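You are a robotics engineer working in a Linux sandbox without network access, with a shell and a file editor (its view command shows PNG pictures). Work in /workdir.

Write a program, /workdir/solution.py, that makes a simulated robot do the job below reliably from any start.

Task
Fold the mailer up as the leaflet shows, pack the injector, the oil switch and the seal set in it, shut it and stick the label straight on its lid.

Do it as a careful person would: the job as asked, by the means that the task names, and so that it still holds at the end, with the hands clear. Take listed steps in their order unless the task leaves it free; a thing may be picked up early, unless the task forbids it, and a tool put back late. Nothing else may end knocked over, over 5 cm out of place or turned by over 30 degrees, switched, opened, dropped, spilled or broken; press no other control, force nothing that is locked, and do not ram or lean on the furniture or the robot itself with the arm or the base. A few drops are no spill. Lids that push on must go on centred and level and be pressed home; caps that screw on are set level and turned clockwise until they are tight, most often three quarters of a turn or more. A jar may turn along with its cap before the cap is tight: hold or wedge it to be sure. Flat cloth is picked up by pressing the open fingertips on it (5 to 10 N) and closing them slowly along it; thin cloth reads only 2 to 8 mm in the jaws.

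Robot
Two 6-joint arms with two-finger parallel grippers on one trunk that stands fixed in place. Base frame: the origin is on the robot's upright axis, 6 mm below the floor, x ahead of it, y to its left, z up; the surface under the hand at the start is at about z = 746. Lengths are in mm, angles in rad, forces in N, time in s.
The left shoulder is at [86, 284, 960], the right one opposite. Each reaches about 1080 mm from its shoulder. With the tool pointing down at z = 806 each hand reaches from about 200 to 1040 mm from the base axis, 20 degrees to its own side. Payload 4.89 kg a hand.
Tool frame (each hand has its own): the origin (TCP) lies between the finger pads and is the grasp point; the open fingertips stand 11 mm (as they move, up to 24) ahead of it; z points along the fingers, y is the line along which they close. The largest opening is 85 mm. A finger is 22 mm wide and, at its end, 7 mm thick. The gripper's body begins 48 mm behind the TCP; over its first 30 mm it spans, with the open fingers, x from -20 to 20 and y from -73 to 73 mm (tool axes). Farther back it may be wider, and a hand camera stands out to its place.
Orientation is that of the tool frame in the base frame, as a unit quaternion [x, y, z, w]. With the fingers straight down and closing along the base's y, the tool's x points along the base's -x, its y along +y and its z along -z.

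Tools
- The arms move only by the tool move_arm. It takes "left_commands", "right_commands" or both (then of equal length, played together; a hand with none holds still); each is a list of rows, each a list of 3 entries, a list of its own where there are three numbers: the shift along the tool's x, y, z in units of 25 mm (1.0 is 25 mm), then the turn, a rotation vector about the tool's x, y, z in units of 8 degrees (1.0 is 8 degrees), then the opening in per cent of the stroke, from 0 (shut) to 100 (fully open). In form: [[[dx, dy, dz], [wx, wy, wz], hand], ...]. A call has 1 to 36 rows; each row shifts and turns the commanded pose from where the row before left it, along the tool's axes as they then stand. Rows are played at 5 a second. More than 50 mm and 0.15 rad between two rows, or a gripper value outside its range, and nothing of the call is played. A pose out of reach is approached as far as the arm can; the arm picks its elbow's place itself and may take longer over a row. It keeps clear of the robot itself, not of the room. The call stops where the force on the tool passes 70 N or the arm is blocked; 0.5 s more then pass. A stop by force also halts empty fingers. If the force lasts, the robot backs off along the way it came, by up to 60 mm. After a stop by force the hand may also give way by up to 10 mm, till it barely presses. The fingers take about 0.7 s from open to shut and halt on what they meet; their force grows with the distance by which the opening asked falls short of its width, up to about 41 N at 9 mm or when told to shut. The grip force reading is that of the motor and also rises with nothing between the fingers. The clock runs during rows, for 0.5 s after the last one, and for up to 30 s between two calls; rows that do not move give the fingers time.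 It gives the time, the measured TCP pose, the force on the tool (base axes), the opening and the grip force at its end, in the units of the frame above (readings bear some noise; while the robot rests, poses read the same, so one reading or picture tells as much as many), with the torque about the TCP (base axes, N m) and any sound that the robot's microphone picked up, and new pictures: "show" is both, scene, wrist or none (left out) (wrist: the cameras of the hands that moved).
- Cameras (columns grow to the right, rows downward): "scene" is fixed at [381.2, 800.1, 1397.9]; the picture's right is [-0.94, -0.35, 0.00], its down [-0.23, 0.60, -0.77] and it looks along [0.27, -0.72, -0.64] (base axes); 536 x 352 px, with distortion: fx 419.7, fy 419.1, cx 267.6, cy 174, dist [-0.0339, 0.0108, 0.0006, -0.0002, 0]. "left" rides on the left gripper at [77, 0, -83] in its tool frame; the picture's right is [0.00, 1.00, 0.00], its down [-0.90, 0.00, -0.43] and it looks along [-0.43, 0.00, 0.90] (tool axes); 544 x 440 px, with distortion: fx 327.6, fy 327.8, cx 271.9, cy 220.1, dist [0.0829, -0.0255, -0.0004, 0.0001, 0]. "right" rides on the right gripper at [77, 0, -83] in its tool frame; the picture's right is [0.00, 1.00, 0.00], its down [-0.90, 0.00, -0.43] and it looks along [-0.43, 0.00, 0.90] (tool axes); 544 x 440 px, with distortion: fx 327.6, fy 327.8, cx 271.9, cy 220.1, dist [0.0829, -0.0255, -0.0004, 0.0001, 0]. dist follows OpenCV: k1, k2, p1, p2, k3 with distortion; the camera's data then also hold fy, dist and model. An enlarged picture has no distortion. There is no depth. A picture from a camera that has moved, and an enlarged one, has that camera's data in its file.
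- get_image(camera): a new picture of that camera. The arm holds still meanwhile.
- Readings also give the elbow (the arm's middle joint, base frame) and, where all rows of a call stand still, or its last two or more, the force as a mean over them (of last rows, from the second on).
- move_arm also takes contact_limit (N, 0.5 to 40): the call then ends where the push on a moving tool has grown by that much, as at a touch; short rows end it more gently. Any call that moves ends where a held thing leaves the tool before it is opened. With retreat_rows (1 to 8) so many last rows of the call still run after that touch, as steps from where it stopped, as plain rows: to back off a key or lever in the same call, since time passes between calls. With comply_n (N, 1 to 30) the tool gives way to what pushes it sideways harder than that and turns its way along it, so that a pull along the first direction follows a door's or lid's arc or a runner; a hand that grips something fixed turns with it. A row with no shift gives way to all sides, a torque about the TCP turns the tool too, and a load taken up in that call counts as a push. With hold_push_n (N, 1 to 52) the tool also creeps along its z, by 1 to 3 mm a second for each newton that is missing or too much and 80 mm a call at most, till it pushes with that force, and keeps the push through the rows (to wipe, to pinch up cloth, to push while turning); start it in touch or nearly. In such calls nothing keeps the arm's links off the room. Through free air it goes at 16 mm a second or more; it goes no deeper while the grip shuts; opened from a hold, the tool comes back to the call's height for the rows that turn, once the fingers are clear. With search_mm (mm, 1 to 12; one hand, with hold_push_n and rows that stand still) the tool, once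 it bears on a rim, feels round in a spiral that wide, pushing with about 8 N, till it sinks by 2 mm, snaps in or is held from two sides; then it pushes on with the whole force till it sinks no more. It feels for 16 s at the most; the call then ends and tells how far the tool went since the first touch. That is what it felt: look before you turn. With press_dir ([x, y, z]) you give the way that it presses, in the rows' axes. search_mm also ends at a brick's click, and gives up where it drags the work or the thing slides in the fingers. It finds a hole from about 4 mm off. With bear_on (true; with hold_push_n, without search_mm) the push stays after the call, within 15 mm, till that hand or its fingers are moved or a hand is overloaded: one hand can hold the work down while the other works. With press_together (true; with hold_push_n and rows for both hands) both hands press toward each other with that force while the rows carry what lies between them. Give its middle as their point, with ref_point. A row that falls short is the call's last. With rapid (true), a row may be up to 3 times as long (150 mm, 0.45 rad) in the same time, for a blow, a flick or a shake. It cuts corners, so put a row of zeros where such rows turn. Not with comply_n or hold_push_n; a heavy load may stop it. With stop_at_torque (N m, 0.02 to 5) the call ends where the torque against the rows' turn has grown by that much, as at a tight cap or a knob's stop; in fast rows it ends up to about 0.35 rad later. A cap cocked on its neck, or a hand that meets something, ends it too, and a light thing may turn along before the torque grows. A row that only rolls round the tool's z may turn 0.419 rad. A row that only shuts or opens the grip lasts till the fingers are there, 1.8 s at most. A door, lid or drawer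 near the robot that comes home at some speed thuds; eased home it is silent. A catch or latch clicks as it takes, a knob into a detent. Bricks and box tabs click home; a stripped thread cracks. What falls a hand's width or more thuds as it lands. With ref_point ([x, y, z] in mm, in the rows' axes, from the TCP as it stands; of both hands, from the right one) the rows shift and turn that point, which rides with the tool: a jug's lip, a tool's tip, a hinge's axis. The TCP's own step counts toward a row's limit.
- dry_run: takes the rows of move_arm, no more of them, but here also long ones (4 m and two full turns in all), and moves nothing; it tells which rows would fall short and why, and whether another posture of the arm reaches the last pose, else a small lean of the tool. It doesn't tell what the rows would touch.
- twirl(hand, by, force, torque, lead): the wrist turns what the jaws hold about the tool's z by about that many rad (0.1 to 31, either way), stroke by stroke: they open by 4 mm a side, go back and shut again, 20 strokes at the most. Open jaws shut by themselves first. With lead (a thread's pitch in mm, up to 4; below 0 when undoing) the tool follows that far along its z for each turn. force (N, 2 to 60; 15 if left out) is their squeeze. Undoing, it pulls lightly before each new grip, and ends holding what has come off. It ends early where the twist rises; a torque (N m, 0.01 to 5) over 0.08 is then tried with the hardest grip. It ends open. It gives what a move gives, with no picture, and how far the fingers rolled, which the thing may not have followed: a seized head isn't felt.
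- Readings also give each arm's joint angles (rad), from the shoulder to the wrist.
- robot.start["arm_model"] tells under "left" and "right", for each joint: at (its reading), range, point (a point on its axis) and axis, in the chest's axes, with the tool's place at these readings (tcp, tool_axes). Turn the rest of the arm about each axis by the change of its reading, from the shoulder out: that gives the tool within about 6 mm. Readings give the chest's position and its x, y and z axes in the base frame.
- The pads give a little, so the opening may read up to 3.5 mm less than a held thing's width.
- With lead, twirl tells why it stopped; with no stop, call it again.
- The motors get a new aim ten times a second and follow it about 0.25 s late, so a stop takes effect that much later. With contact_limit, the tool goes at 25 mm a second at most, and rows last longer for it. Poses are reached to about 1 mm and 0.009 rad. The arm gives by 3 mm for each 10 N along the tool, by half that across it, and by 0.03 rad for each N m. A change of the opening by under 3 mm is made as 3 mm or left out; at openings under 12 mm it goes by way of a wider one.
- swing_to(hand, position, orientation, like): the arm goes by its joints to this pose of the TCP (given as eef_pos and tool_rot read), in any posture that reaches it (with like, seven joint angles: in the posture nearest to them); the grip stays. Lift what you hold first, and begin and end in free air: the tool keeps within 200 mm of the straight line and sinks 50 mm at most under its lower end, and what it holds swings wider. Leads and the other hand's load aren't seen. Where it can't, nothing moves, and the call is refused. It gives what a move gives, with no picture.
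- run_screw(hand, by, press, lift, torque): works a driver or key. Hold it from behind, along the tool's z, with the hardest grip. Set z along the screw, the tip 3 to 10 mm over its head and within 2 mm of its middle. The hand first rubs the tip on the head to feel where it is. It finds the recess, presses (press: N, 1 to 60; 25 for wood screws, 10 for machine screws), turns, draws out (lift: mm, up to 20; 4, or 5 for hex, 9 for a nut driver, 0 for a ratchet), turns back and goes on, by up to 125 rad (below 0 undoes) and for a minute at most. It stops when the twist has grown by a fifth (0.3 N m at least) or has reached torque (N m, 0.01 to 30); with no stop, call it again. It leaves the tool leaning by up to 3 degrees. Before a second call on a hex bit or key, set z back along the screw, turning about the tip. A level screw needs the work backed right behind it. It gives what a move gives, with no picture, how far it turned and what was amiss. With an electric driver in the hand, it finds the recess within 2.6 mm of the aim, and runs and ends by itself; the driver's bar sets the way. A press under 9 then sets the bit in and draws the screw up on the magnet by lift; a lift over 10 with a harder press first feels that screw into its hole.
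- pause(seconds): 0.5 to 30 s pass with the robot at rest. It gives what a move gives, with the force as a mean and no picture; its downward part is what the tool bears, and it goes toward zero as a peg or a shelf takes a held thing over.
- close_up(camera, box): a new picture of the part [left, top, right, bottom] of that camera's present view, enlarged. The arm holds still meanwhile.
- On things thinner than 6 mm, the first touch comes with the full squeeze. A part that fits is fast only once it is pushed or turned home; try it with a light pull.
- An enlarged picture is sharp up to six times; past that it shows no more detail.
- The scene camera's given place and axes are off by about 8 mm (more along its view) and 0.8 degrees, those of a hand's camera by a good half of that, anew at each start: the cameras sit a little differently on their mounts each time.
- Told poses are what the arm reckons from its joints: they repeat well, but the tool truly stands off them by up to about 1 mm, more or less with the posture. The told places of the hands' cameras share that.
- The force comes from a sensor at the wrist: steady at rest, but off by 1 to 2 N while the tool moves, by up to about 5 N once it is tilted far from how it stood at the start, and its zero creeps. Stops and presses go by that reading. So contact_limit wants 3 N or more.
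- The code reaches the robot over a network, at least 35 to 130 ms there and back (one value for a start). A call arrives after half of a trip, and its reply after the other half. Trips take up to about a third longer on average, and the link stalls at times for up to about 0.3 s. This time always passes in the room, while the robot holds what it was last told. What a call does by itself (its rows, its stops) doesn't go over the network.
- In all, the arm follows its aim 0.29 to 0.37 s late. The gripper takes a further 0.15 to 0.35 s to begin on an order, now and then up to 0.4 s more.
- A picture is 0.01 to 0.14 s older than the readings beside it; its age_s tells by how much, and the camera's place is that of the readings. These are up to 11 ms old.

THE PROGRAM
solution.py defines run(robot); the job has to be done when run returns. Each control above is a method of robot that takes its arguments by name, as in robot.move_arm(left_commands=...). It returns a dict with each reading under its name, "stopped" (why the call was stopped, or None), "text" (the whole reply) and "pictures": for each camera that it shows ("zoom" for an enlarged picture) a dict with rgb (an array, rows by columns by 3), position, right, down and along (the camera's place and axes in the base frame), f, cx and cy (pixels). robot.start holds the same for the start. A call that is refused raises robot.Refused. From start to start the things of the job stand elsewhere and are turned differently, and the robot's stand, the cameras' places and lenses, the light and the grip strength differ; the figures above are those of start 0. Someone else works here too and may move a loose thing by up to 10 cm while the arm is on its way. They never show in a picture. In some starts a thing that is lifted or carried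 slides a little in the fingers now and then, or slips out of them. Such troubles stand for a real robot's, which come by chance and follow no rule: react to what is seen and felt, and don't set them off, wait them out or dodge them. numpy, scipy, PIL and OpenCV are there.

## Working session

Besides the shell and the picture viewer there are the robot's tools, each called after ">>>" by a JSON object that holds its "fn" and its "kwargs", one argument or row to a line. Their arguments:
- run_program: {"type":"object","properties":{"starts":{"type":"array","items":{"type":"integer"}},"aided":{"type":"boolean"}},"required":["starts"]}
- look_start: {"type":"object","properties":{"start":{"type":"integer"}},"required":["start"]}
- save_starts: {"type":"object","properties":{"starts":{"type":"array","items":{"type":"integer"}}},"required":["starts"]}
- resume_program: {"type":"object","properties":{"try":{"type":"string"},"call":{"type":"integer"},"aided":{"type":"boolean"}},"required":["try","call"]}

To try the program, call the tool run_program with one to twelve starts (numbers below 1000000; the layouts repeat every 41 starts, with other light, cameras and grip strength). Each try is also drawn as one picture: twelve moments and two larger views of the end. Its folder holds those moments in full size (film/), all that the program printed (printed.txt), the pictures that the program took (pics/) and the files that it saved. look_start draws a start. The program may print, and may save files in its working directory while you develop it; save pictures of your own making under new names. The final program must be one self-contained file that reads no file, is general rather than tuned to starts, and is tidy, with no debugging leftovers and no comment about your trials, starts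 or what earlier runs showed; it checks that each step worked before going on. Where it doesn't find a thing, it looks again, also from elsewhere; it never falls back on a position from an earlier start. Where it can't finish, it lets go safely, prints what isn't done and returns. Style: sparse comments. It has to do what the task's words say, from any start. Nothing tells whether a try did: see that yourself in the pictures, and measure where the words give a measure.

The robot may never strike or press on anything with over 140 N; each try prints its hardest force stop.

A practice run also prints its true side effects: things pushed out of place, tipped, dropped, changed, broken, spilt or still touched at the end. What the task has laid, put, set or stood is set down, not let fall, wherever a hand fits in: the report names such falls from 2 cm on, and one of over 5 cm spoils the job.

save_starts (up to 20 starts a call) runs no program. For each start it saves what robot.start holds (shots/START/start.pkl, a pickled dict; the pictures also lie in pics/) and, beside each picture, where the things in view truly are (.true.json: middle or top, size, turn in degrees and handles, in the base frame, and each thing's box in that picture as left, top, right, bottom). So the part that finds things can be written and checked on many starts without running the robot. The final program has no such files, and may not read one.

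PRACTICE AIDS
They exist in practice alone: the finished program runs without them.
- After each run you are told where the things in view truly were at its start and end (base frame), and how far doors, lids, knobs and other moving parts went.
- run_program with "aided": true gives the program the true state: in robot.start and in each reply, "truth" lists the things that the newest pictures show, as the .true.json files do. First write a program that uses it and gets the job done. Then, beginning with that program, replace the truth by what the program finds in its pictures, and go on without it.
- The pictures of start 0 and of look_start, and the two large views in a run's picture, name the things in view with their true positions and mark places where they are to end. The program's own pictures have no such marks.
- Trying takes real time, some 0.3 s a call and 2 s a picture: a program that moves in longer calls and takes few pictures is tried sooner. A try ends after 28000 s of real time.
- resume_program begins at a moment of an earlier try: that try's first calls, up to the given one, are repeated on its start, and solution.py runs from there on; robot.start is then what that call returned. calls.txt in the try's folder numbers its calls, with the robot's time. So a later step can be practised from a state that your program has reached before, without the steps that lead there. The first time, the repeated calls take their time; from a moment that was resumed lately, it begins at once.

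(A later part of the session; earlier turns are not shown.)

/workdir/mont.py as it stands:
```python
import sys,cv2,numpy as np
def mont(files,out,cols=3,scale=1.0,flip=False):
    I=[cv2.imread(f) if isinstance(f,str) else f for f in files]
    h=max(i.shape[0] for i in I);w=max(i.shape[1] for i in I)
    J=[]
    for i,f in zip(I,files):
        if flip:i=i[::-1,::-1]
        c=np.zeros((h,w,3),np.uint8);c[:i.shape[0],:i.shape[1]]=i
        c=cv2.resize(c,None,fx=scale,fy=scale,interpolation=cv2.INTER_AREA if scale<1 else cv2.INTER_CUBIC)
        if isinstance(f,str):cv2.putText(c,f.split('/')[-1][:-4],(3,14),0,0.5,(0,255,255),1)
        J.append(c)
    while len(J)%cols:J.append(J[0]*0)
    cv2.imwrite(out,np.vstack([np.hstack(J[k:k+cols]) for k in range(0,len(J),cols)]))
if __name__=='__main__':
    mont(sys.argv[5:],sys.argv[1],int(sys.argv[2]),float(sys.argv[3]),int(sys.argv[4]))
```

```bash
cd /workdir; ls dev runs | tail -40; cat runs/052_start56/log.txt | tail -60
```

```text
043_start0
044_start0
045_start0
046_start0
047_start1
047_start13
047_start16
047_start2
047_start21
047_start9
048_start13
048_start16
048_start2
048_start3
048_start4
048_start5
049_start16
050_start13
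050_start16
050_start2
051_start10
051_start11
051_start12
051_start14
051_start3
051_start4
051_start5
051_start6
051_start7
051_start8
052_start47
052_start56
052_start58
052_start59
052_start60
052_start61
052_start63
052_start64
052_start65
052_start66
t=514.0 | r 120,37,132 e -1,0,0 F -1,-1,-1 g 0.0
t=516.1 | r 166,-17,261 e -1,0,0 F -1,-1,-2 g 0.0
SEE measure 1.00 err 1.1,0.9,0.5 0.2d t0 Rwing=93/92 | Linner=86 Ltop=94
STAGE fold_tuck 262 t=516
t=518.9 | r 100,-25,33 e 0,0,1 F -2,1,3 g 40.4
t=521.2 | r 100,-25,32 e 0,0,0 F 0,1,0 g 9.6
t=527.3 | l -35,39,185 e 0,-1,0 F -9,2,2 g 2.8
SEE held err 0.2,2.0,0.5 -0.8d t0 | tuck=83
t=529.6 | l -36,47,201 e -1,-1,1 F -7,3,2 g 3.2
t=531.7 | l -35,47,201 e 0,-1,1 F -5,3,1 g 40.0
t=535.8 | l -167,-17,262 e 0,0,1 F -2,3,1 g 0.0
t=537.9 | r 100,-25,32 e 0,0,0 F -3,1,1 g 36.4
t=539.4 | r 100,-66,134 e 0,0,0 F -2,1,0 g 36.4
t=541.7 | r 160,70,253 e 0,-1,0 F 0,-2,-2 g 0.0 | l -161,70,253 e 0,0,0 F -1,3,1 g 0.0
SEE measure 0.98 err 0.5,0.5,0.5 0.2d t0 tuck=42/42 | Linner=86 Ltop=94
STAGE shut 275 t=542
t=547.5 | l -144,104,77 e 0,0,1 F 0,2,0 g 0.0
t=550.6 | r 0,60,234 e -1,0,1 F 0,-2,-1 g 56.4
t=553.3 | r -1,46,180 e -1,-1,3 F 0,-2,5 g 40.4
SEE first err 0.5,0.5,0.5 0.2d t0 | Linner=86 Ltop=94 lid=7 tuck=77
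t=555.9 | r -1,9,165 e -1,-1,3 F -1,-2,4 g 43.6
t=558.2 | l 6,93,37 e 0,-1,1 F 0,2,0 g 0.0
t=559.5 | l 6,73,37 e 1,-1,1 F 0,2,1 g 0.0
t=562.6 | r 0,-26,102 e -1,-3,2 F 0,-6,5 g 48.8
SEE lid 58 F [-0. -6.  5.] err 0.7,2.5,0.5 0.2d t0 | Linner=86 Ltop=94 lid=63 tuck=102
t=564.6 | r -1,-27,91 e -1,-2,3 F -1,-7,8 g 53.6
SEE lid 65 F [-1. -7.  8.] err 0.7,2.5,0.5 0.2d t0 | Linner=86 Ltop=94 lid=63 tuck=103
t=566.6 | r 0,-29,89 e -1,0,8 F 0,0,16 g 55.6
SEE lid 70 F [-0. -0. 16.] err 0.7,2.5,0.5 0.2d t0 | Linner=86 Ltop=94 lid=62 tuck=103
t=569.4 | r -1,-26,88 e -1,4,14 F -2,4,25 g 66.4
SEE lid 80 F [-2.  4. 25.] err 1.4,0.4,0.5 1.2d t0 | Ltop=94 lid=62 tuck=101
t=571.4 | r -2,-24,83 e -3,4,14 F -5,9,26 g 74.8
SEE lid 88 F [-5.  9. 26.] err 2.2,-1.7,0.5 0.2d t0 | Linner=86 Ltop=94 lid=62 tuck=103
t=573.1 | r -1,-30,111 e 0,0,0 F 0,-2,0 g 60.0 | l 6,93,47 e 0,0,0 F 0,2,1 g 0.0 stopped in row 2 (right hand): the held thing left the tool; the commanded pose is now the measured one
t=574.0 | r 1,-28,109 e 0,0,-1 F -2,-2,1 g 63.2 | l 5,95,46 e 0,0,0 F -1,2,1 g 0.0
t=579.5 | r 167,-17,261 e 0,0,0 F -2,-1,-2 g 0.0 | l -166,-17,261 e 0,0,-1 F -2,3,1 g 0.0
SEE measure 0.79 err 0.1,0.9,0.5 0.2d t0 lid=78/37 tuck=93/61 Rwing=93/92 Lwing=93/93 | Linner=86 Ltop=94
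t=582.9 | r -6,-45,91 e 0,0,0 F -1,-2,2 g 0.0
t=585.4 | r -6,-45,56 e 1,0,1 F -2,-2,2 g 0.0
t=589.3 | r -5,-45,56 e 1,0,1 F -2,-2,1 g 0.0
SEE pressed err -10.1,34.4,0.5 -0.8d t0 | Linner=86 lid=85 tuck=66
t=590.8 | r -6,-45,75 e 0,0,0 F -1,-1,0 g 0.0
STAGE stick_label 302 t=591
t=594.5 | r 355,7,208 e 0,-1,0 F -3,1,0 g 0.0
t=596.9 | r 291,15,218 e 0,0,0 F -2,1,0 g 0.0
label support 1.00
t=600.6 | r 308,-39,100 e 0,-1,0 F -4,3,2 g 18.8
label support 1.00
t=604.0 | r 321,-18,89 e 0,0,0 F -3,3,1 g 18.8
t=606.0 | r 320,-19,89 e 0,-1,1 F -5,1,2 g 0.4
LAB shut -1,2,10 y-0 t0 z-0,19 feed -0,37,-37 t0 F -5,-2,2 0.4
t=610.0 | r 316,-9,123 e 0,0,0 F -3,3,2 g 0.4
LAB peeled -1,11,30 y-2 t23 z1,60 feed -0,37,-37 t0 F -5,1,2 0.4
t=612.6 | r 337,8,174 e 0,0,1 F -3,4,1 g 0.4
LAB hanging 2,19,70 y8 t47 z31,108 feed -0,37,-37 t0 F -5,1,1 0.4
t=615.0 | r 150,-4,175 e 0,0,0 F -3,2,1 g 0.4
t=616.3 | l -166,-17,261 e 0,1,-1 F -2,3,1 g 0.0
SEE measure 0.16 err 0.1,30.7,0.5 0.3d t0 | lid=51 tuck=61
HALT the mailer is not as expected
SEE end err 0.1,30.7,0.5 0.3d t0 | lid=51 tuck=61
```

```bash
cd /workdir; cat dev/shut.py; wc -l dev/*.py
```

```text
def spot_on(name, spot, angles, face=0.0):
    """A point of a panel in the box's frame; the outer face is at 0, the inner at 3."""
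    R, t = panel_frame(name, {'back': 89.3, **angles})
    return R @ vec(*spot, face) + t


def tuck_grip(g, side, tuck, r, gap):
    """The jaws astride the tuck flap, their tips this far from its crease."""
    R = turn('x', tuck) @ slant(side, 22, 0, 0)
    return g.M.pose(spot_on('tuck', (side * 35, 242.3 + r), {'tuck': tuck}, 1.5), R, gap)


def pinch_tuck(g, side):
    g.move({HAND[side]: [tuck_grip(g, side, 0, r, 44) for r in (85, 24)]})
    g.move({HAND[side]: tuck_grip(g, side, 0, 24, 0)}, rest=4)


def on_wing(g, side, angle):
    R = tilted(side, np.interp(angle, (0, 160), (38, 30)), np.interp(angle, (0, 60, 160), (-8, 12, 22)))
    return g.M.pose(behind(('wing', side), (side * 134, 200), {'back': 89.3, ('wing', side): angle}, R), R)


def fold_wing(g, side):
    """Bend a wing well past square while the other hand holds the lid."""
    hand, wing, bend = HAND[side], ('wing', side), 157
    pinch_tuck(g, -side)
    for _ in range(4):
        start = g.box[wing] - 20
        g.move({hand: [on_wing(g, side, start).moved(g.M.R @ (side * 70, 0, 90)), on_wing(g, side, start)]})
        g.box[wing] = bend
        g.move({hand: [on_wing(g, side, a) for a in np.linspace(start, bend, 12)]}, speed=60, rest=30)
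        tell(g, 'held %d' % bend, hand, 'scene')  # DEBUG
        g.box[wing] = 93
        g.move({hand: [on_wing(g, side, a) for a in np.linspace(bend, 60, 6)]}, speed=70)
        measure(g, g.look({hand: [backed_off(g.at[hand], 70), lookout(g, side)]}), {wing: (-20, 125)})
        if g.box[wing] > 88:
            return
        bend = min(172, bend + 1.3 * (94 - g.box[wing]))
    raise Halt('the %s wing does not stay folded' % hand)


def release_tuck(g, side, tuck):
    g.move({HAND[side]: tuck_grip(g, side, tuck, 24, 40)}, rest=3)
    g.move({HAND[side]: [tuck_grip(g, side, tuck, 85, 40), lookout(g, side)]})


def fold_wings(g):
    fold_wing(g, -1)
    release_tuck(g, 1, 0)
    fold_wing(g, 1)


def fold_tuck(g):
    """Break the tuck flap's crease, but leave it the spring that will hold the lid shut."""
    grip_wall(g, 1, -25, 22)
    g.box['tuck'] = 84
    g.move({'left': [tuck_grip(g, -1, a, 24, 0) for a in np.linspace(0, 84, 12)]}, rest=15)
    tell(g, 'held', 'right', 'scene')  # DEBUG
    g.box['tuck'] = 42
    g.move({'left': [tuck_grip(g, -1, a, 24, 0) for a in np.linspace(84, 42, 7)]})
    release_tuck(g, -1, 42)
    g.move({'right': g.at['right'].moved(gap=36)}, rest=3)
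    g.move({'right': backed_off(g.at['right'], 110)})
    measure(g, g.look({HAND[s]: lookout(g, s, -14) for s in HAND}), {'tuck': (10, 90)})


def astride(g, lid, tuck, r, b):
    """One fingertip on the tuck flap and one on the lid, this far from the crease between them."""
    front, back = [spot_on(name, (0, 242.3 + d), {'lid': lid, 'tuck': tuck}) for name, d in (('tuck', r), ('lid', -b))]
    span = back - front
    R = turn('x', np.degrees(np.arctan2(span[2], span[1]))) @ lean(15, 0, 0)
    return g.M.pose((front + back) / 2 - 1.2 * R[:, 2], R, np.linalg.norm(span))


def swing_lid(g):
    """Bring the lid over, bending the tuck flap in far enough to pass inside the front wall."""
    R = lean(34, 145, 125)
    stop = g.M.pose(behind('back', (0, 103), {'back': 89.3}, R), R)
    g.move({'left': [stop.moved(g.M.R @ d) for d in ((-170, -40, 130), (-150, 30, 40))]})
    first = astride(g, 0, 92, 36, 12)
    g.move({'right': [first.moved(g.M.R @ (0, 14, z), 56) for z in (85, 56)]})
    g.box.update(tuck=92)  # DEBUG
    g.move({'right': [first.moved(g.M.R @ (0, 12, 22), 56), first.moved(g.M.R @ (0, 8, 8), 54), first]}, speed=40, rest=1)
    tell(g, 'first', 'right')  # DEBUG
    g.box.update(lid=20)  # DEBUG
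    g.move({'right': [astride(g, 10, 92, 36, 15), astride(g, 20, 92, 36, 20)]}, speed=50)
    g.move({'left': stop.moved(g.M.R @ (0, 20, 0))}, speed=100)
    g.move({'left': stop}, speed=40)
    stages = np.array([(20, 92, 36, 20), (58, 112, 35, 45), (65, 112, 35, 50), (70, 106, 34, 50),
                       (80, 96, 15, 55), (88, 91, -1, 60)])
    for a, b in zip(stages, stages[1:]):
        g.box.update(lid=b[0], tuck=b[1])
        g.move({'right': [astride(g, *s) for s in np.linspace(a, b, 7)[1:]]}, speed=50)
        tell(g, 'lid %d F %s' % (b[0], (g.force('right') @ g.M.R).round()), 'right')  # DEBUG
    g.move({'right': g.at['right'].moved(UP * 40), 'left': stop.moved(g.M.R @ (0, 20, 10))})


def shut(g):
    swing_lid(g)
    R = tilted(1, 10, 0)
    measure(g, g.look({HAND[s]: over(g, HAND[s], lookout(g, s)) for s in HAND}), {'lid': (0, 96)})
    if g.box['lid'] < 74:
        raise Halt('the lid does not stay shut')
    g.box.update(lid=91, tuck=89)
    g.move({'right': [above(g.M, (0, -45), R, z) for z in (130, 90)]})
    g.move({'right': above(g.M, (0, -45), R, 54)}, speed=20, contact_limit=10)
    g.move({'right': g.at['right']}, rest=15)
    tell(g, 'pressed', 'right')  # DEBUG
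    if g.M.local(g.measured('right').tip)[2] > 67:
        raise Halt('the lid does not go down')
    g.move({'right': g.at['right'].moved(UP * 20)}, speed=30)
   83 dev/dbg.py
  261 dev/fold.py
   73 dev/geom.py
  130 dev/label.py
  149 dev/lib.py
   38 dev/main.py
   79 dev/pack.py
  329 dev/place.py
  335 dev/see.py
  113 dev/shut.py
 1590 total
```

```bash
cd /workdir; cat dev/lib.py dev/geom.py dev/main.py dev/dbg.py; cat mk.py
```

```text
import re
import numpy as np
import cv2
from scipy.ndimage import maximum_filter1d
from scipy.optimize import least_squares
from scipy.spatial.transform import Rotation as Rot

UP = np.array([0.0, 0.0, 1.0])
HAND = {1: 'right', -1: 'left'}


def vec(*a):
    return np.array(a, float)


def unit(a):
    a = np.asarray(a, float)
    return a / np.linalg.norm(a)


def turn(axis, deg):
    return cv2.Rodrigues(np.eye(3)['xyz'.index(axis)] * np.radians(deg))[0]


def sind(a):
    return np.sin(np.radians(a))


def cosd(a):
    return np.cos(np.radians(a))


def wrap(a, period=360.0):
    return (a + period / 2) % period - period / 2


def aim(z, x):
    """Tool axes with the fingers along z and the camera on the side of x."""
    z = unit(z)
    y = unit(np.cross(z, x))
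    return np.column_stack([np.cross(y, z), y, z])


DOWN = aim(-UP, (-1, 0, 0))


def tip_length(gap):
    """How far the fingertips stand ahead of the TCP at this opening."""
    return np.sqrt(57.5 ** 2 - (gap / 2 - 5.5) ** 2) - 33.0


class Halt(Exception):
    pass


class Pose:
    """Point midway between the fingertips, tool axes and opening in mm."""

    def __init__(self, tip, R, gap):
        self.tip, self.R, self.gap = np.asarray(tip, float), R, float(gap)

    @property
    def tcp(self):
        return self.tip - self.R[:, 2] * tip_length(self.gap)

    def moved(self, d=(0, 0, 0), gap=None):
        return Pose(self.tip + np.asarray(d, float), self.R, self.gap if gap is None else gap)


def between(a, b, t):
    rv = Rot.from_matrix(a.R.T @ b.R).as_rotvec()
    return Pose(a.tip + t * (b.tip - a.tip), a.R @ Rot.from_rotvec(t * rv).as_matrix(), a.gap + t * (b.gap - a.gap))


class Frame:
    def __init__(self, origin, yaw):
        self.o, self.yaw, self.R = np.asarray(origin, float), yaw, turn('z', yaw)

    def point(self, *p):
        return self.o + self.R @ np.array(p, float).ravel()

    def local(self, p):
        return (np.asarray(p) - self.o) @ self.R

    def pose(self, tip, R, gap=0.0):
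        return Pose(self.point(tip), self.R @ R, gap)


def rows_along(poses):
    return [[(a.R.T @ (b.tcp - a.tcp) / 25).tolist(),
             (Rot.from_matrix(a.R.T @ b.R).as_rotvec(degrees=True) / 8).tolist(),
             float(np.clip(b.gap / 0.85, 0, 100))] for a, b in zip(poses, poses[1:])]


class Rig:
    def __init__(self, robot):
        self.robot, self.last = robot, robot.start
        self.at = {h: self.measured(h, min(85.0, self.width(h))) for h in HAND.values()}
        self.clicks = 0

    def measured(self, h, gap=None):
        gap = self.at[h].gap if gap is None else gap
        R = Rot.from_quat(self.last[h + '_tool_rot']).as_matrix()
        return Pose(np.array(self.last[h + '_eef_pos']) + R[:, 2] * tip_length(gap), R, gap)

    def force(self, h):
        return np.array(self.last[h + '_ft_force'])

    def width(self, h):
        return self.last[h + '_grip_width']

    def reaches(self, h, poses):
        return 'fall short' not in self.robot.dry_run(**{h + '_commands': rows_along([self.at[h]] + poses)})['text']

    def move(self, paths, speed=170.0, rest=0, **options):
        """Play way points for one hand or both, then rows at rest. Tells whether a touch ended the move."""
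        paths = {h: [p] if isinstance(p, Pose) else list(p) for h, p in paths.items()}
        track = {h: [self.at[h]] for h in paths}
        for k in range(max(len(p) for p in paths.values())):
            legs = {h: (track[h][-1], p[min(k, len(p) - 1)]) for h, p in paths.items()}
            n = max(max(np.linalg.norm(b.tip - a.tip) / min(speed / 5, 42), abs(b.gap - a.gap) / 30,
                        Rot.from_matrix(a.R.T @ b.R).magnitude() / 0.14) for a, b in legs.values())
            n = max(1, int(np.ceil(n - 1e-6)))
            for h, (a, b) in legs.items():
                track[h] += [between(a, b, (i + 1) / n) for i in range(n)]
        track = {h: t[1:] + [t[-1]] * rest for h, t in track.items()}
        rows = {h + '_commands': rows_along([self.at[h]] + t[:36]) for h, t in track.items()}
        self.last = self.robot.move_arm(**rows, **options)
        text, total = self.last['text'], len(next(iter(track.values())))
        self.clicks += sum(line.count('click') for line in text.splitlines() if line.startswith('heard'))
        short = 'out of reach' in text
        cut = re.search(r'row (\d+)', text) if short or self.last['stopped'] else None
        played = min(total, int(cut.group(1)) if cut else 36)
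        self.at.update({h: t[played - 1] for h, t in track.items()})
        ahead = {h: t[played:] for h, t in track.items()}
        if cut:
            # A stop leaves both hands where they stand.
            ahead = {h: [p] + ahead.get(h, []) for h, p in self.at.items()}
            self.at = {h: self.measured(h) for h in self.at}
        log(self, paths)  # DEBUG
        if 'as much as was asked' in text:
            return True
        if short:
            raise Halt('a pose is out of reach')
        idle = any('(%s hand)' % h in text for h in self.at if h not in paths)
        if self.last['stopped'] and 'left the tool' not in text and not idle:
            raise Halt('the arm was %s' % self.last['stopped'].split(';')[0])
        return bool(played < total or cut) and self.move(ahead, speed, **options)


# The blank, flat, in its own frame: x to the right, y toward the lid, z up from the table.
# name: (parent, point on the crease, way the panel extends, outline)
def both_halves(half):
    return half + [(-x, y) for x, y in reversed(half)]


PANELS = {
    'base': (None, (0, 0), (0, 1), both_halves([(103.2, -61.5), (103.2, 61.5)])),
    'front': ('base', (0, -61.5), (0, -1),
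              both_halves([(4, -111.8), (8.5, -115.5), (10.5, -122.3), (100, -122.3), (100, -61.5)])),
    'back': ('base', (0, 61.5), (0, 1), both_halves([(100, 61.5), (100, 122.6)])),
    'lid': ('back', (0, 122.6), (0, 1), both_halves([(92, 122.6), (92, 242.3)])),
    'tuck': ('lid', (0, 242.3), (0, 1),
             both_halves([(87.5, 242.3), (87.5, 277), (84.5, 286.5), (77, 294.4), (66, 297.5)])),
}
EAR = [(100, 65), (110, 65.5), (152.5, 65.6), (157.3, 70), (157.3, 105), (133, 118), (100, 121)]
WING = [(92, 125.5), (104, 127.8), (117, 136.8), (131, 153.3), (144, 176), (144, 217.5), (92, 236.4)]
for side in (1, -1):
    for name, parent, crease, outline in (
            ('front ear', 'front', 100, [(x, -y) for x, y in reversed(EAR)]),
            ('back ear', 'back', 100, EAR),
            ('wing', 'lid', 92, WING),
            ('outer', 'base', 103.2, [(103.2, -62.5), (164.2, -62.5), (164.2, 62.5), (103.2, 62.5)]),
            ('top', ('outer', side), 164.2, [(164.2, -59), (171.1, -59), (171.1, 59), (164.2, 59)]),
            ('inner', ('top', side), 171.1, [(171.1, -59), (230.3, -56), (230.3, 56), (171.1, 59)])):
        PANELS[name, side] = (parent, (side * crease, 0), (side, 0), [(side * x, y) for x, y in outline][::side])


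def panel_frame(name, angles, panels=PANELS):
    """Turn and shift that take a point of the flat blank to its place in the folded one."""
    parent, crease, way, _ = panels[name]
    if parent is None:
        return np.eye(3), np.zeros(3)
    R0, t0 = panel_frame(parent, angles, panels)
    R = cv2.Rodrigues(vec(way[1], -way[0], 0) * np.radians(angles.get(name, 0.0)))[0]
    pivot = vec(*crease, 1.5)
    return R0 @ R, t0 + R0 @ (pivot - R @ pivot)


def lean(tilt, toward, camera):
    """Tool axes with the wrist leaning toward a bearing and the camera on the side of another."""
    axis = vec(-sind(toward), cosd(toward), 0)
    return Rot.from_rotvec(axis * np.radians(tilt)).as_matrix() @ aim(-UP, (cosd(camera), sind(camera), 0))


# Corners of the shut fingers' ends, from the point between the tips.
TIP_HULL = np.array([(sx * x, sy * y, z) for sx in (1, -1) for sy in (1, -1) for x, y, z in
                     ((6, 7.3, 0), (9.5, 7.3, -1.5), (11, 7.3, -5), (7, 12.5, -6.5), (7, 14.3, -12))])


def touching(point, push, R):
    """Where the tip of shut fingers stands when they bear on a face at a point."""
    hull = TIP_HULL @ R.T
    depth = hull @ push
    weight = np.exp(depth - depth.max())
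    contact = weight @ hull / weight.sum()
    return np.asarray(point, float) - contact - push * (depth.max() - contact @ push)


def behind(name, spot, angles, R):
    """Tip position of shut fingers that bear on a panel's outer face."""
    Rp, t = panel_frame(name, angles)
    return touching(Rp @ vec(*spot, 0) + t, Rp[:, 2], R)

def slant(side, tilt, toward, camera):
    """As lean, with bearings given for the right hand and mirrored for the left."""
    return lean(tilt, *[a if side > 0 else 180 - a for a in (toward, camera)])


def tilted(side, out, forward):
    """Tool axes with the camera toward the robot, leaning outward from the mailer and toward the robot."""
    return turn('y', side * out) @ turn('x', forward) @ lean(0, 0, -90)


STEPS = [('finding the things', survey),
         ('laying out the mailer', place_blank),
         ('raising the back wall', raise_back),
         ('raising the front wall', raise_front),
         ('rolling in the right wall', right_wall),
         ('', right_latch),  # DEBUG
         ('rolling in the left wall', left_wall),
         ('', left_roll),  # DEBUG
         ('packing the cartons', pack),
         ('folding the wings', fold_wings),
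         ('folding the tuck flap', fold_tuck),
         ('shutting the lid', shut),
         ('sticking on the label', stick_label)]


def withdraw(g):
    """Set down what is held, let go and raise both hands clear."""
    for hand in g.at:
        try:
            if g.width(hand) > max(25, g.at[hand].gap + 1):
                g.move({hand: g.at[hand].moved(UP * -100)}, speed=25, contact_limit=6)
            g.move({hand: g.at[hand].moved(gap=min(85, g.width(hand) + 14))}, rest=3)
            g.move({hand: g.at[hand].moved(UP * max(0, 950 - g.at[hand].tip[2]))}, speed=25, contact_limit=20)
        except (Halt, g.robot.Refused) as trouble:
            print('The %s hand is not clear: %s.' % (hand, trouble))


def run(robot):
    g = Job(robot)
    for i, (_, step) in enumerate(STEPS):
        try:
            step(g)
        except (Halt, robot.Refused) as trouble:
            print('Stopped: %s. Not done: %s.' % (trouble, ', '.join(name for name, _ in STEPS[i:])))
            return withdraw(g)
    print('The mailer is folded, packed, shut and labelled.')


import pickle, time, traceback
LOG = open('log.txt', 'w', buffering=1)
def note(*a):
    print(*a, file=LOG)
def fake(g): return type(g.robot).__name__=='Fake'
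def short(n):
    return (n if isinstance(n,str) else 'RL'[n[1]<0]+n[0]).replace('mailer ','').replace('right ','R').replace('left ','L').replace(' wall','').replace('wall ','').replace('lid wing','wing').replace(' flap','').replace('ack ear','e').replace('ront ear','e')
def log(g, hands):
    r = g.last
    extra = [l for l in r['text'].split('\n') if not l.startswith(('time_s', 'left_', 'right_', 'chest', 'left joints', 'right joints'))]
    s = 't=%.1f' % r['time_s']
    M = g.M if getattr(g,'box',None) else Frame((0, 0, 0), 0)
    f = lambda a: ','.join('%.0f' % x for x in a)
    for h in [h for h in g.at if h in hands or np.linalg.norm(g.force(h))>45]:
        m = g.measured(h)
        s += ' | %s %s e %s F %s g %.1f' % (h[0], f(M.local(m.tip)), f((m.tip - g.at[h].tip) @ M.R), f(g.force(h) @ M.R), r[h + '_grip_width'])
    note(s.replace('-0,','0,').replace('-0 ','0 '), *[e[:110] for e in extra])
class Spy:
    def __init__(s, robot): s.r=robot; s.start=robot.start; s.Refused=robot.Refused; s.n=0; s.T={}; s.all={}
    def __getattr__(s, name):
        def call(**k):
            s.n+=1; r=getattr(s.r,name)(**k)
            if name=='move_arm': s.T={}
            if r.get('pictures'):
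                s.T.update({t['name']:t for t in r.get('truth',[])}); s.all.update(s.T)
            return r
        return call
def versus(g,tag,keys=()):
    """Compare the belief with the truth of the newest pictures."""
    if fake(g): return
    T=g.robot.T; m=T.get('mailer'); A={short(n):t['now'] for n,t in T.items() if 'now' in t}
    s='SEE %s'%tag
    if m: s+=' err %.1f,%.1f,%.1f %.1fd t%d'%(*g.M.local(vec(*m['centre'])-UP*1.5),wrap(m['yaw']-g.M.yaw),m['tilt'])
    s+=''.join(' %s=%.0f/%s'%(short(k),g.box[k],'%.0f'%A.pop(short(k)) if short(k) in A else '?') for k in keys)
    note(s,'|',' '.join('%s=%.0f'%kv for kv in sorted(A.items()) if abs(kv[1])>1.5 and abs(kv[1]-90)>3.5))
def tell(g,tag,*cams):
    if fake(g): return
    for c in cams: g.robot.get_image(camera=c)
    versus(g,tag)
def carton_note(g,name,f):
    if fake(g): return
    t=g.robot.T.get(name); fm=lambda o,y:'%.1f,%.1f,%.0f %.0fd'%(*g.M.local(o),wrap(y-g.M.yaw,180))
    if f or (t and in_box(g,t['centre'])): note('CART',name,fm(f.o,f.yaw) if f else None,'/',fm(t['centre'],t['yaw'])+' t%d'%t['tilt'] if t else '')
def lab(g,tag,L):
    if fake(g): return
    g.robot.get_image(camera='right')
    t=g.robot.T.get('label'); f=g.robot.T.get('label feeder'); s=lambda a:','.join('%.0f'%x for x in a)
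    note('LAB',tag,t and '%s y%.0f t%d z%s'%(s(L.local(t['centre'])),wrap(t['yaw']-L.yaw),t['tilt'],s(vec(*t['foot_top_z'])-L.o[2])) or '',f and 'feed %s t%d'%(s(frame_of(g.label).local(f['centre'])),f['tilt']) or '','F',s(g.force('right')@L.R),g.width('right'))
def keep(g,views):
    if fake(g): return
    pickle.dump(dict(views=[(v.hand,v.raw) for v in views],poses={h:vars(g.measured(h)) for h in g.at},T=dict(g.robot.T),state=freeze(g)),open('v%03d.pkl'%g.robot.n,'wb'))
def freeze(g):
    def f(x):
        if isinstance(x,Pose): return ('Pose',x.tip.tolist(),x.R.tolist(),x.gap)
        if isinstance(x,Frame): return ('Frame',x.o.tolist(),float(x.yaw))
        if isinstance(x,dict): return {k:f(v) for k,v in x.items()}
        if isinstance(x,np.ndarray): return ('array',x.tolist())
        return x.item() if isinstance(x,np.generic) else x
    return f({k:v for k,v in vars(g).items() if k not in('robot','last')})
def thaw(x):
    if isinstance(x,dict): return {k:thaw(v) for k,v in x.items()}
    if isinstance(x,tuple) and x[0]=='Pose': return Pose(x[1],np.array(x[2]),x[3])
    if isinstance(x,tuple) and x[0]=='Frame': return Frame(*x[1:])
    if isinstance(x,tuple) and x[0]=='array': return np.array(x[1])
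    return x
def run(robot):
    g = Job(Spy(robot))
    names=[f.__name__ for _,f in STEPS]
    if RESUME: vars(g).update(thaw(RESUME[1])); g.robot.n=RESUME[0]
    try:
        for _,f in STEPS[names.index(FIRST):names.index(LAST)+1]:
            note('STAGE',f.__name__,g.robot.n,'t=%.0f'%g.last['time_s'])
            open('s_%s.txt'%f.__name__,'w').write(repr((g.robot.n,freeze(g))))
            f(g)
        note('DONE',g.robot.n,'t=%.0f'%g.last['time_s'])
        open('s_next.txt','w').write(repr((g.robot.n,freeze(g))))
    except Halt as e:
        note('HALT', e)
    except Exception:
        note('CRASH', traceback.format_exc())
    if g.box: tell(g,'end','scene','left','right')
"""mk.py FIRST LAST [run]  -> debug solution.py;  mk.py final -> the finished one"""
import sys,re,glob,os,py_compile
os.chdir('/workdir')
FILES=[f for f in 'lib geom see place fold pack shut label main'.split() if os.path.exists(f'dev/{f}.py')]
s=''.join(open(f'dev/{f}.py').read() for f in FILES)
a=sys.argv[1:]
if a[0]=='final':
    s=''.join(l for l in s.splitlines(True) if '# DEBUG' not in l)
else:
    r=None
    if len(a)>2:
        d=glob.glob('runs/'+a[2]+'*')[0];f=f'{d}/s_{a[0]}.txt'
        r=open(f if os.path.exists(f) else d+'/s_next.txt').read();print('resume',d[5:],'call',eval(r)[0])
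    s+=open('dev/dbg.py').read()+(open('dev/exp.py').read() if os.path.exists('dev/exp.py') else '')+f'\nFIRST,LAST={a[0]!r},{a[1]!r}\nRESUME={r}\n'
open('solution.py','w').write(s);py_compile.compile('solution.py',doraise=True);os.system('date')
```

```bash
cd /workdir; ls runs/052_start56/pics | tail -30; ls runs/052_start56; for s in 47 58 59 60 61 63 64 65 66; do echo $s; grep -E "SEE (lid|first|pressed)" runs/052_start$s/log.txt | cut -c1-130; grep -B3 "SEE pressed" runs/052_start$s/log.txt | head -0; done
```

```text
331_right.json
331_right.png
335_right.json
335_right.png
336_left.json
336_left.png
341_right.json
341_right.png
344_right.json
344_right.png
346_right.json
346_right.png
349_right.json
349_right.png
352_right.json
352_right.png
354_right.json
354_right.png
356_right.json
356_right.png
357_right.json
357_right.png
361_left.json
361_left.png
362_scene.json
362_scene.png
363_left.json
363_left.png
364_right.json
364_right.png
calls.txt
film
film.png
log.txt
pics
printed.txt
s_fold_tuck.txt
s_fold_wings.txt
s_left_roll.txt
s_left_wall.txt
s_pack.txt
s_place_blank.txt
s_raise_back.txt
s_raise_front.txt
s_right_latch.txt
s_right_wall.txt
s_shut.txt
s_stick_label.txt
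s_survey.txt
solution.py
v003.pkl
v006.pkl
v009.pkl
v012.pkl
v018.pkl
v021.pkl
v023.pkl
v037.pkl
v045.pkl
v052.pkl
v075.pkl
v087.pkl
v101.pkl
v133.pkl
v147.pkl
v177.pkl
v179.pkl
v185.pkl
v194.pkl
v206.pkl
v208.pkl
v214.pkl
v223.pkl
v225.pkl
v231.pkl
v240.pkl
v250.pkl
v262.pkl
v275.pkl
v297.pkl
v304.pkl
v306.pkl
v309.pkl
v317.pkl
v320.pkl
47
SEE first err -0.8,0.2,-0.1 0.4d t0 | Linner=86 lid=5 tuck=81
SEE lid 58 F [ 3. -5.  3.] err -0.6,2.2,-0.1 0.4d t0 | Linner=86 lid=61 tuck=108
SEE lid 65 F [-0. -5.  3.] err -0.6,2.2,-0.1 0.4d t0 | lid=68 tuck=108
SEE lid 70 F [-0. -1.  1.] err -0.6,2.2,-0.1 0.4d t0 | lid=71 tuck=102
SEE lid 80 F [ 2. -1.  4.] err 0.3,1.1,-0.1 0.4d t0 | lid=76 tuck=100
SEE lid 88 F [ 0. -2.  5.] err -0.8,0.2,-0.1 0.4d t0 | lid=85 tuck=94
SEE pressed err -0.7,0.9,-0.1 0.1d t0 | Linner=86
58
SEE first err -0.8,-0.3,-0.4 -0.4d t0 | Linner=86 lid=8 tuck=75
SEE lid 58 F [-1. -8.  8.] err -0.9,1.7,-0.4 0.6d t0 | Linner=86 lid=63 tuck=102
SEE lid 65 F [ 1. -6.  2.] err -0.9,1.7,-0.4 0.6d t0 | lid=67 tuck=106
SEE lid 70 F [-0. -3.  1.] err -0.9,0.7,-0.4 0.6d t0 | lid=70 tuck=103
SEE lid 80 F [-1. -2.  2.] err -0.8,-0.3,-0.4 0.6d t0 | lid=77 tuck=100
SEE lid 88 F [-1. -5.  8.] err -0.8,-0.3,-0.4 0.6d t0 | lid=83 tuck=95
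SEE pressed err -0.7,0.0,-0.4 0.1d t0 | Linner=86
59
SEE first err 0.0,0.1,1.0 0.4d t0 | Lwing=94 lid=5 tuck=81
SEE lid 58 F [ 1. -6.  3.] err -1.0,2.1,1.0 0.4d t0 | Lwing=94 lid=61 tuck=107
SEE lid 65 F [ 0. -5.  2.] err -1.0,2.1,1.0 0.4d t0 | Lwing=94 lid=68 tuck=106
SEE lid 70 F [ 0. -3.  0.] err -1.0,2.1,1.0 0.4d t0 | Lwing=94 lid=72 tuck=102
SEE lid 80 F [ 1. -2.  3.] err -1.0,1.1,1.0 0.4d t0 | Lwing=94 lid=77 tuck=100
SEE lid 88 F [ 1. -3.  5.] err -1.0,1.1,1.0 0.4d t0 | Lwing=94 lid=82 tuck=96
SEE pressed err -0.0,0.2,1.0 0.1d t0 | Lwing=94
60
SEE first err 0.5,-0.2,0.3 -0.3d t0 | Rinner=94 Rtop=85 lid=5 tuck=79
SEE lid 58 F [ 1. -5.  3.] err 0.6,2.8,0.3 0.7d t0 | Rtop=85 lid=62 tuck=106
SEE lid 65 F [ 1. -4.  2.] err 0.6,2.8,0.3 0.7d t0 | Rinner=94 Rtop=85 lid=69 tuck=106
SEE lid 70 F [ 0. -1.  0.] err 0.6,1.8,0.3 0.7d t0 | Rinner=94 Rtop=85 lid=73 tuck=102
SEE lid 80 F [-0. -1.  2.] err 0.5,0.8,0.3 0.7d t0 | Rinner=94 Rtop=85 lid=76 tuck=100
SEE lid 88 F [ 1. -1.  3.] err 0.5,0.8,0.3 0.7d t0 | Rinner=94 Rtop=85 lid=86 tuck=94
SEE pressed err 0.4,0.4,0.3 0.4d t0 | Rinner=94 Rtop=85
61
SEE first err -0.1,-0.5,0.0 -0.3d t0 | Linner=86 Lwing=94
SEE lid 58 F [ 1. -4.  6.] err -0.2,0.5,0.0 -0.3d t0 | Linner=86 Lwing=94 lid=55 tuck=107
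SEE lid 65 F [ 1. -4.  5.] err -0.2,0.5,0.0 -0.3d t0 | Lwing=94 lid=62 tuck=108
SEE lid 70 F [ 2. -3.  3.] err -0.2,0.5,0.0 -0.3d t0 | Lwing=94 lid=67 tuck=103
SEE lid 80 F [ 1. -1.  4.] err -0.2,0.5,0.0 -0.3d t0 | Lwing=94 lid=76 tuck=100
SEE lid 88 F [ 1. -1.  6.] err -0.2,0.5,0.0 -0.3d t0 | Lwing=94 lid=84 tuck=95
SEE pressed err -0.9,0.1,0.0 -0.3d t0 | Linner=86 Lwing=94
63
SEE first err -0.4,0.1,0.0 -0.1d t0 | Linner=86 Lwing=94 lid=4 tuck=82
SEE lid 58 F [-1. -5.  5.] err -0.1,3.1,0.0 -0.1d t0 | Linner=86 Lwing=94 lid=60 tuck=107
SEE lid 65 F [-2. -6.  4.] err -0.1,3.1,0.0 0.9d t0 | Lwing=94 lid=68 tuck=106
SEE lid 70 F [ 0. -3.  3.] err 0.9,3.0,0.0 0.9d t0 | Lwing=94 lid=70 tuck=103
SEE lid 80 F [-0. -2.  5.] err 0.7,1.0,0.0 -0.1d t0 | Lwing=94 lid=77 tuck=100
SEE lid 88 F [-1. -2.  4.] err 0.7,1.0,0.0 -0.1d t0 | Lwing=94 lid=85 tuck=94
SEE pressed err -0.1,1.0,0.0 -0.5d t0 | Linner=86 Lwing=94
64
SEE first err -0.0,-0.2,0.7 -0.0d t0 | Linner=86 Ltop=94 Rtop=86 lid=4 tuck=82
SEE lid 58 F [ 0. -5.  5.] err -0.2,1.8,0.7 -0.0d t0 | Linner=86 Ltop=94 Rtop=86 lid=61 tuck=109
SEE lid 65 F [-0. -5.  3.] err -1.2,1.8,0.7 -0.0d t0 | Ltop=94 Rtop=86 lid=68 tuck=108
SEE lid 70 F [ 2. -4.  3.] err -1.2,1.8,0.7 -0.0d t0 | Ltop=94 Rtop=86 lid=72 tuck=102
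SEE lid 80 F [ 1. -1.  5.] err -1.1,0.8,0.7 -0.0d t0 | Ltop=94 Rtop=86 lid=77 tuck=100
SEE lid 88 F [ 2. -4. 10.] err -1.1,0.8,0.7 -0.0d t0 | Ltop=94 Rtop=86 lid=83 tuck=96
SEE pressed err -1.0,0.2,0.7 -0.3d t0 | Linner=86 Ltop=94 Rtop=86
65
SEE first err -0.2,-0.3,-0.3 -0.4d t0 | Linner=85 Ltop=94
SEE lid 58 F [-0. -2.  7.] err -0.3,0.7,-0.3 -0.4d t0 | Linner=85 Ltop=94 lid=55 tuck=111
SEE lid 65 F [ 0. -2.  6.] err -0.3,0.7,-0.3 -0.4d t0 | Ltop=94 lid=61 tuck=112
SEE lid 70 F [-1.  2.  4.] err -0.3,0.7,-0.3 -0.4d t0 | Ltop=94 lid=66 tuck=107
SEE lid 80 F [-0.  0.  5.] err -0.3,0.7,-0.3 -0.4d t0 | Ltop=94 lid=77 tuck=100
SEE lid 88 F [-1. -0.  2.] err -0.3,0.7,-0.3 -0.4d t0 | Ltop=94
SEE pressed err 0.0,0.1,-0.3 -0.3d t0 | Linner=85 Ltop=94
66
SEE first err -0.9,-0.5,0.3 0.1d t0 | Linner=85 Ltop=94 Rtop=86 lid=4 tuck=80
SEE lid 58 F [ 1. -6.  4.] err -1.0,1.5,0.3 0.1d t0 | Linner=85 Ltop=94 Rtop=86 lid=60 tuck=110
SEE lid 65 F [ 1. -6.  4.] err -1.0,1.5,0.3 0.1d t0 | Ltop=94 Rtop=86 lid=67 tuck=111
SEE lid 70 F [-0. -3.  3.] err -1.0,1.5,0.3 0.1d t0 | Ltop=94 Rtop=86 lid=71 tuck=104
SEE lid 80 F [ 1. -1.  4.] err -1.0,0.5,0.3 0.1d t0 | Ltop=94 Rtop=86 lid=76 tuck=100
SEE lid 88 F [ 1. -2.  3.] err -0.9,-0.5,0.3 0.1d t0 | Ltop=94 Rtop=86
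SEE pressed err -0.2,0.2,0.3 -0.1d t0 | Linner=85 Ltop=94 Rtop=86
```

```bash
cd /workdir; ls runs/052_start56/pics/*.png | tail -22 | tr '\n' ' '; cd runs/052_start56/pics; python3 /workdir/mont.py /tmp/a.png 3 1 0 $(ls *.png | tail -19 | head -9)
```

```text
runs/052_start56/pics/312_right.png runs/052_start56/pics/313_left.png runs/052_start56/pics/317_right.png runs/052_start56/pics/323_right.png runs/052_start56/pics/325_right.png runs/052_start56/pics/327_right.png runs/052_start56/pics/329_right.png runs/052_start56/pics/331_right.png runs/052_start56/pics/335_right.png runs/052_start56/pics/336_left.png runs/052_start56/pics/341_right.png runs/052_start56/pics/344_right.png runs/052_start56/pics/346_right.png runs/052_start56/pics/349_right.png runs/052_start56/pics/352_right.png runs/052_start56/pics/354_right.png runs/052_start56/pics/356_right.png runs/052_start56/pics/357_right.png runs/052_start56/pics/361_left.png runs/052_start56/pics/362_scene.png runs/052_start56/pics/363_left.png runs/052_start56/pics/364_right.png 
```

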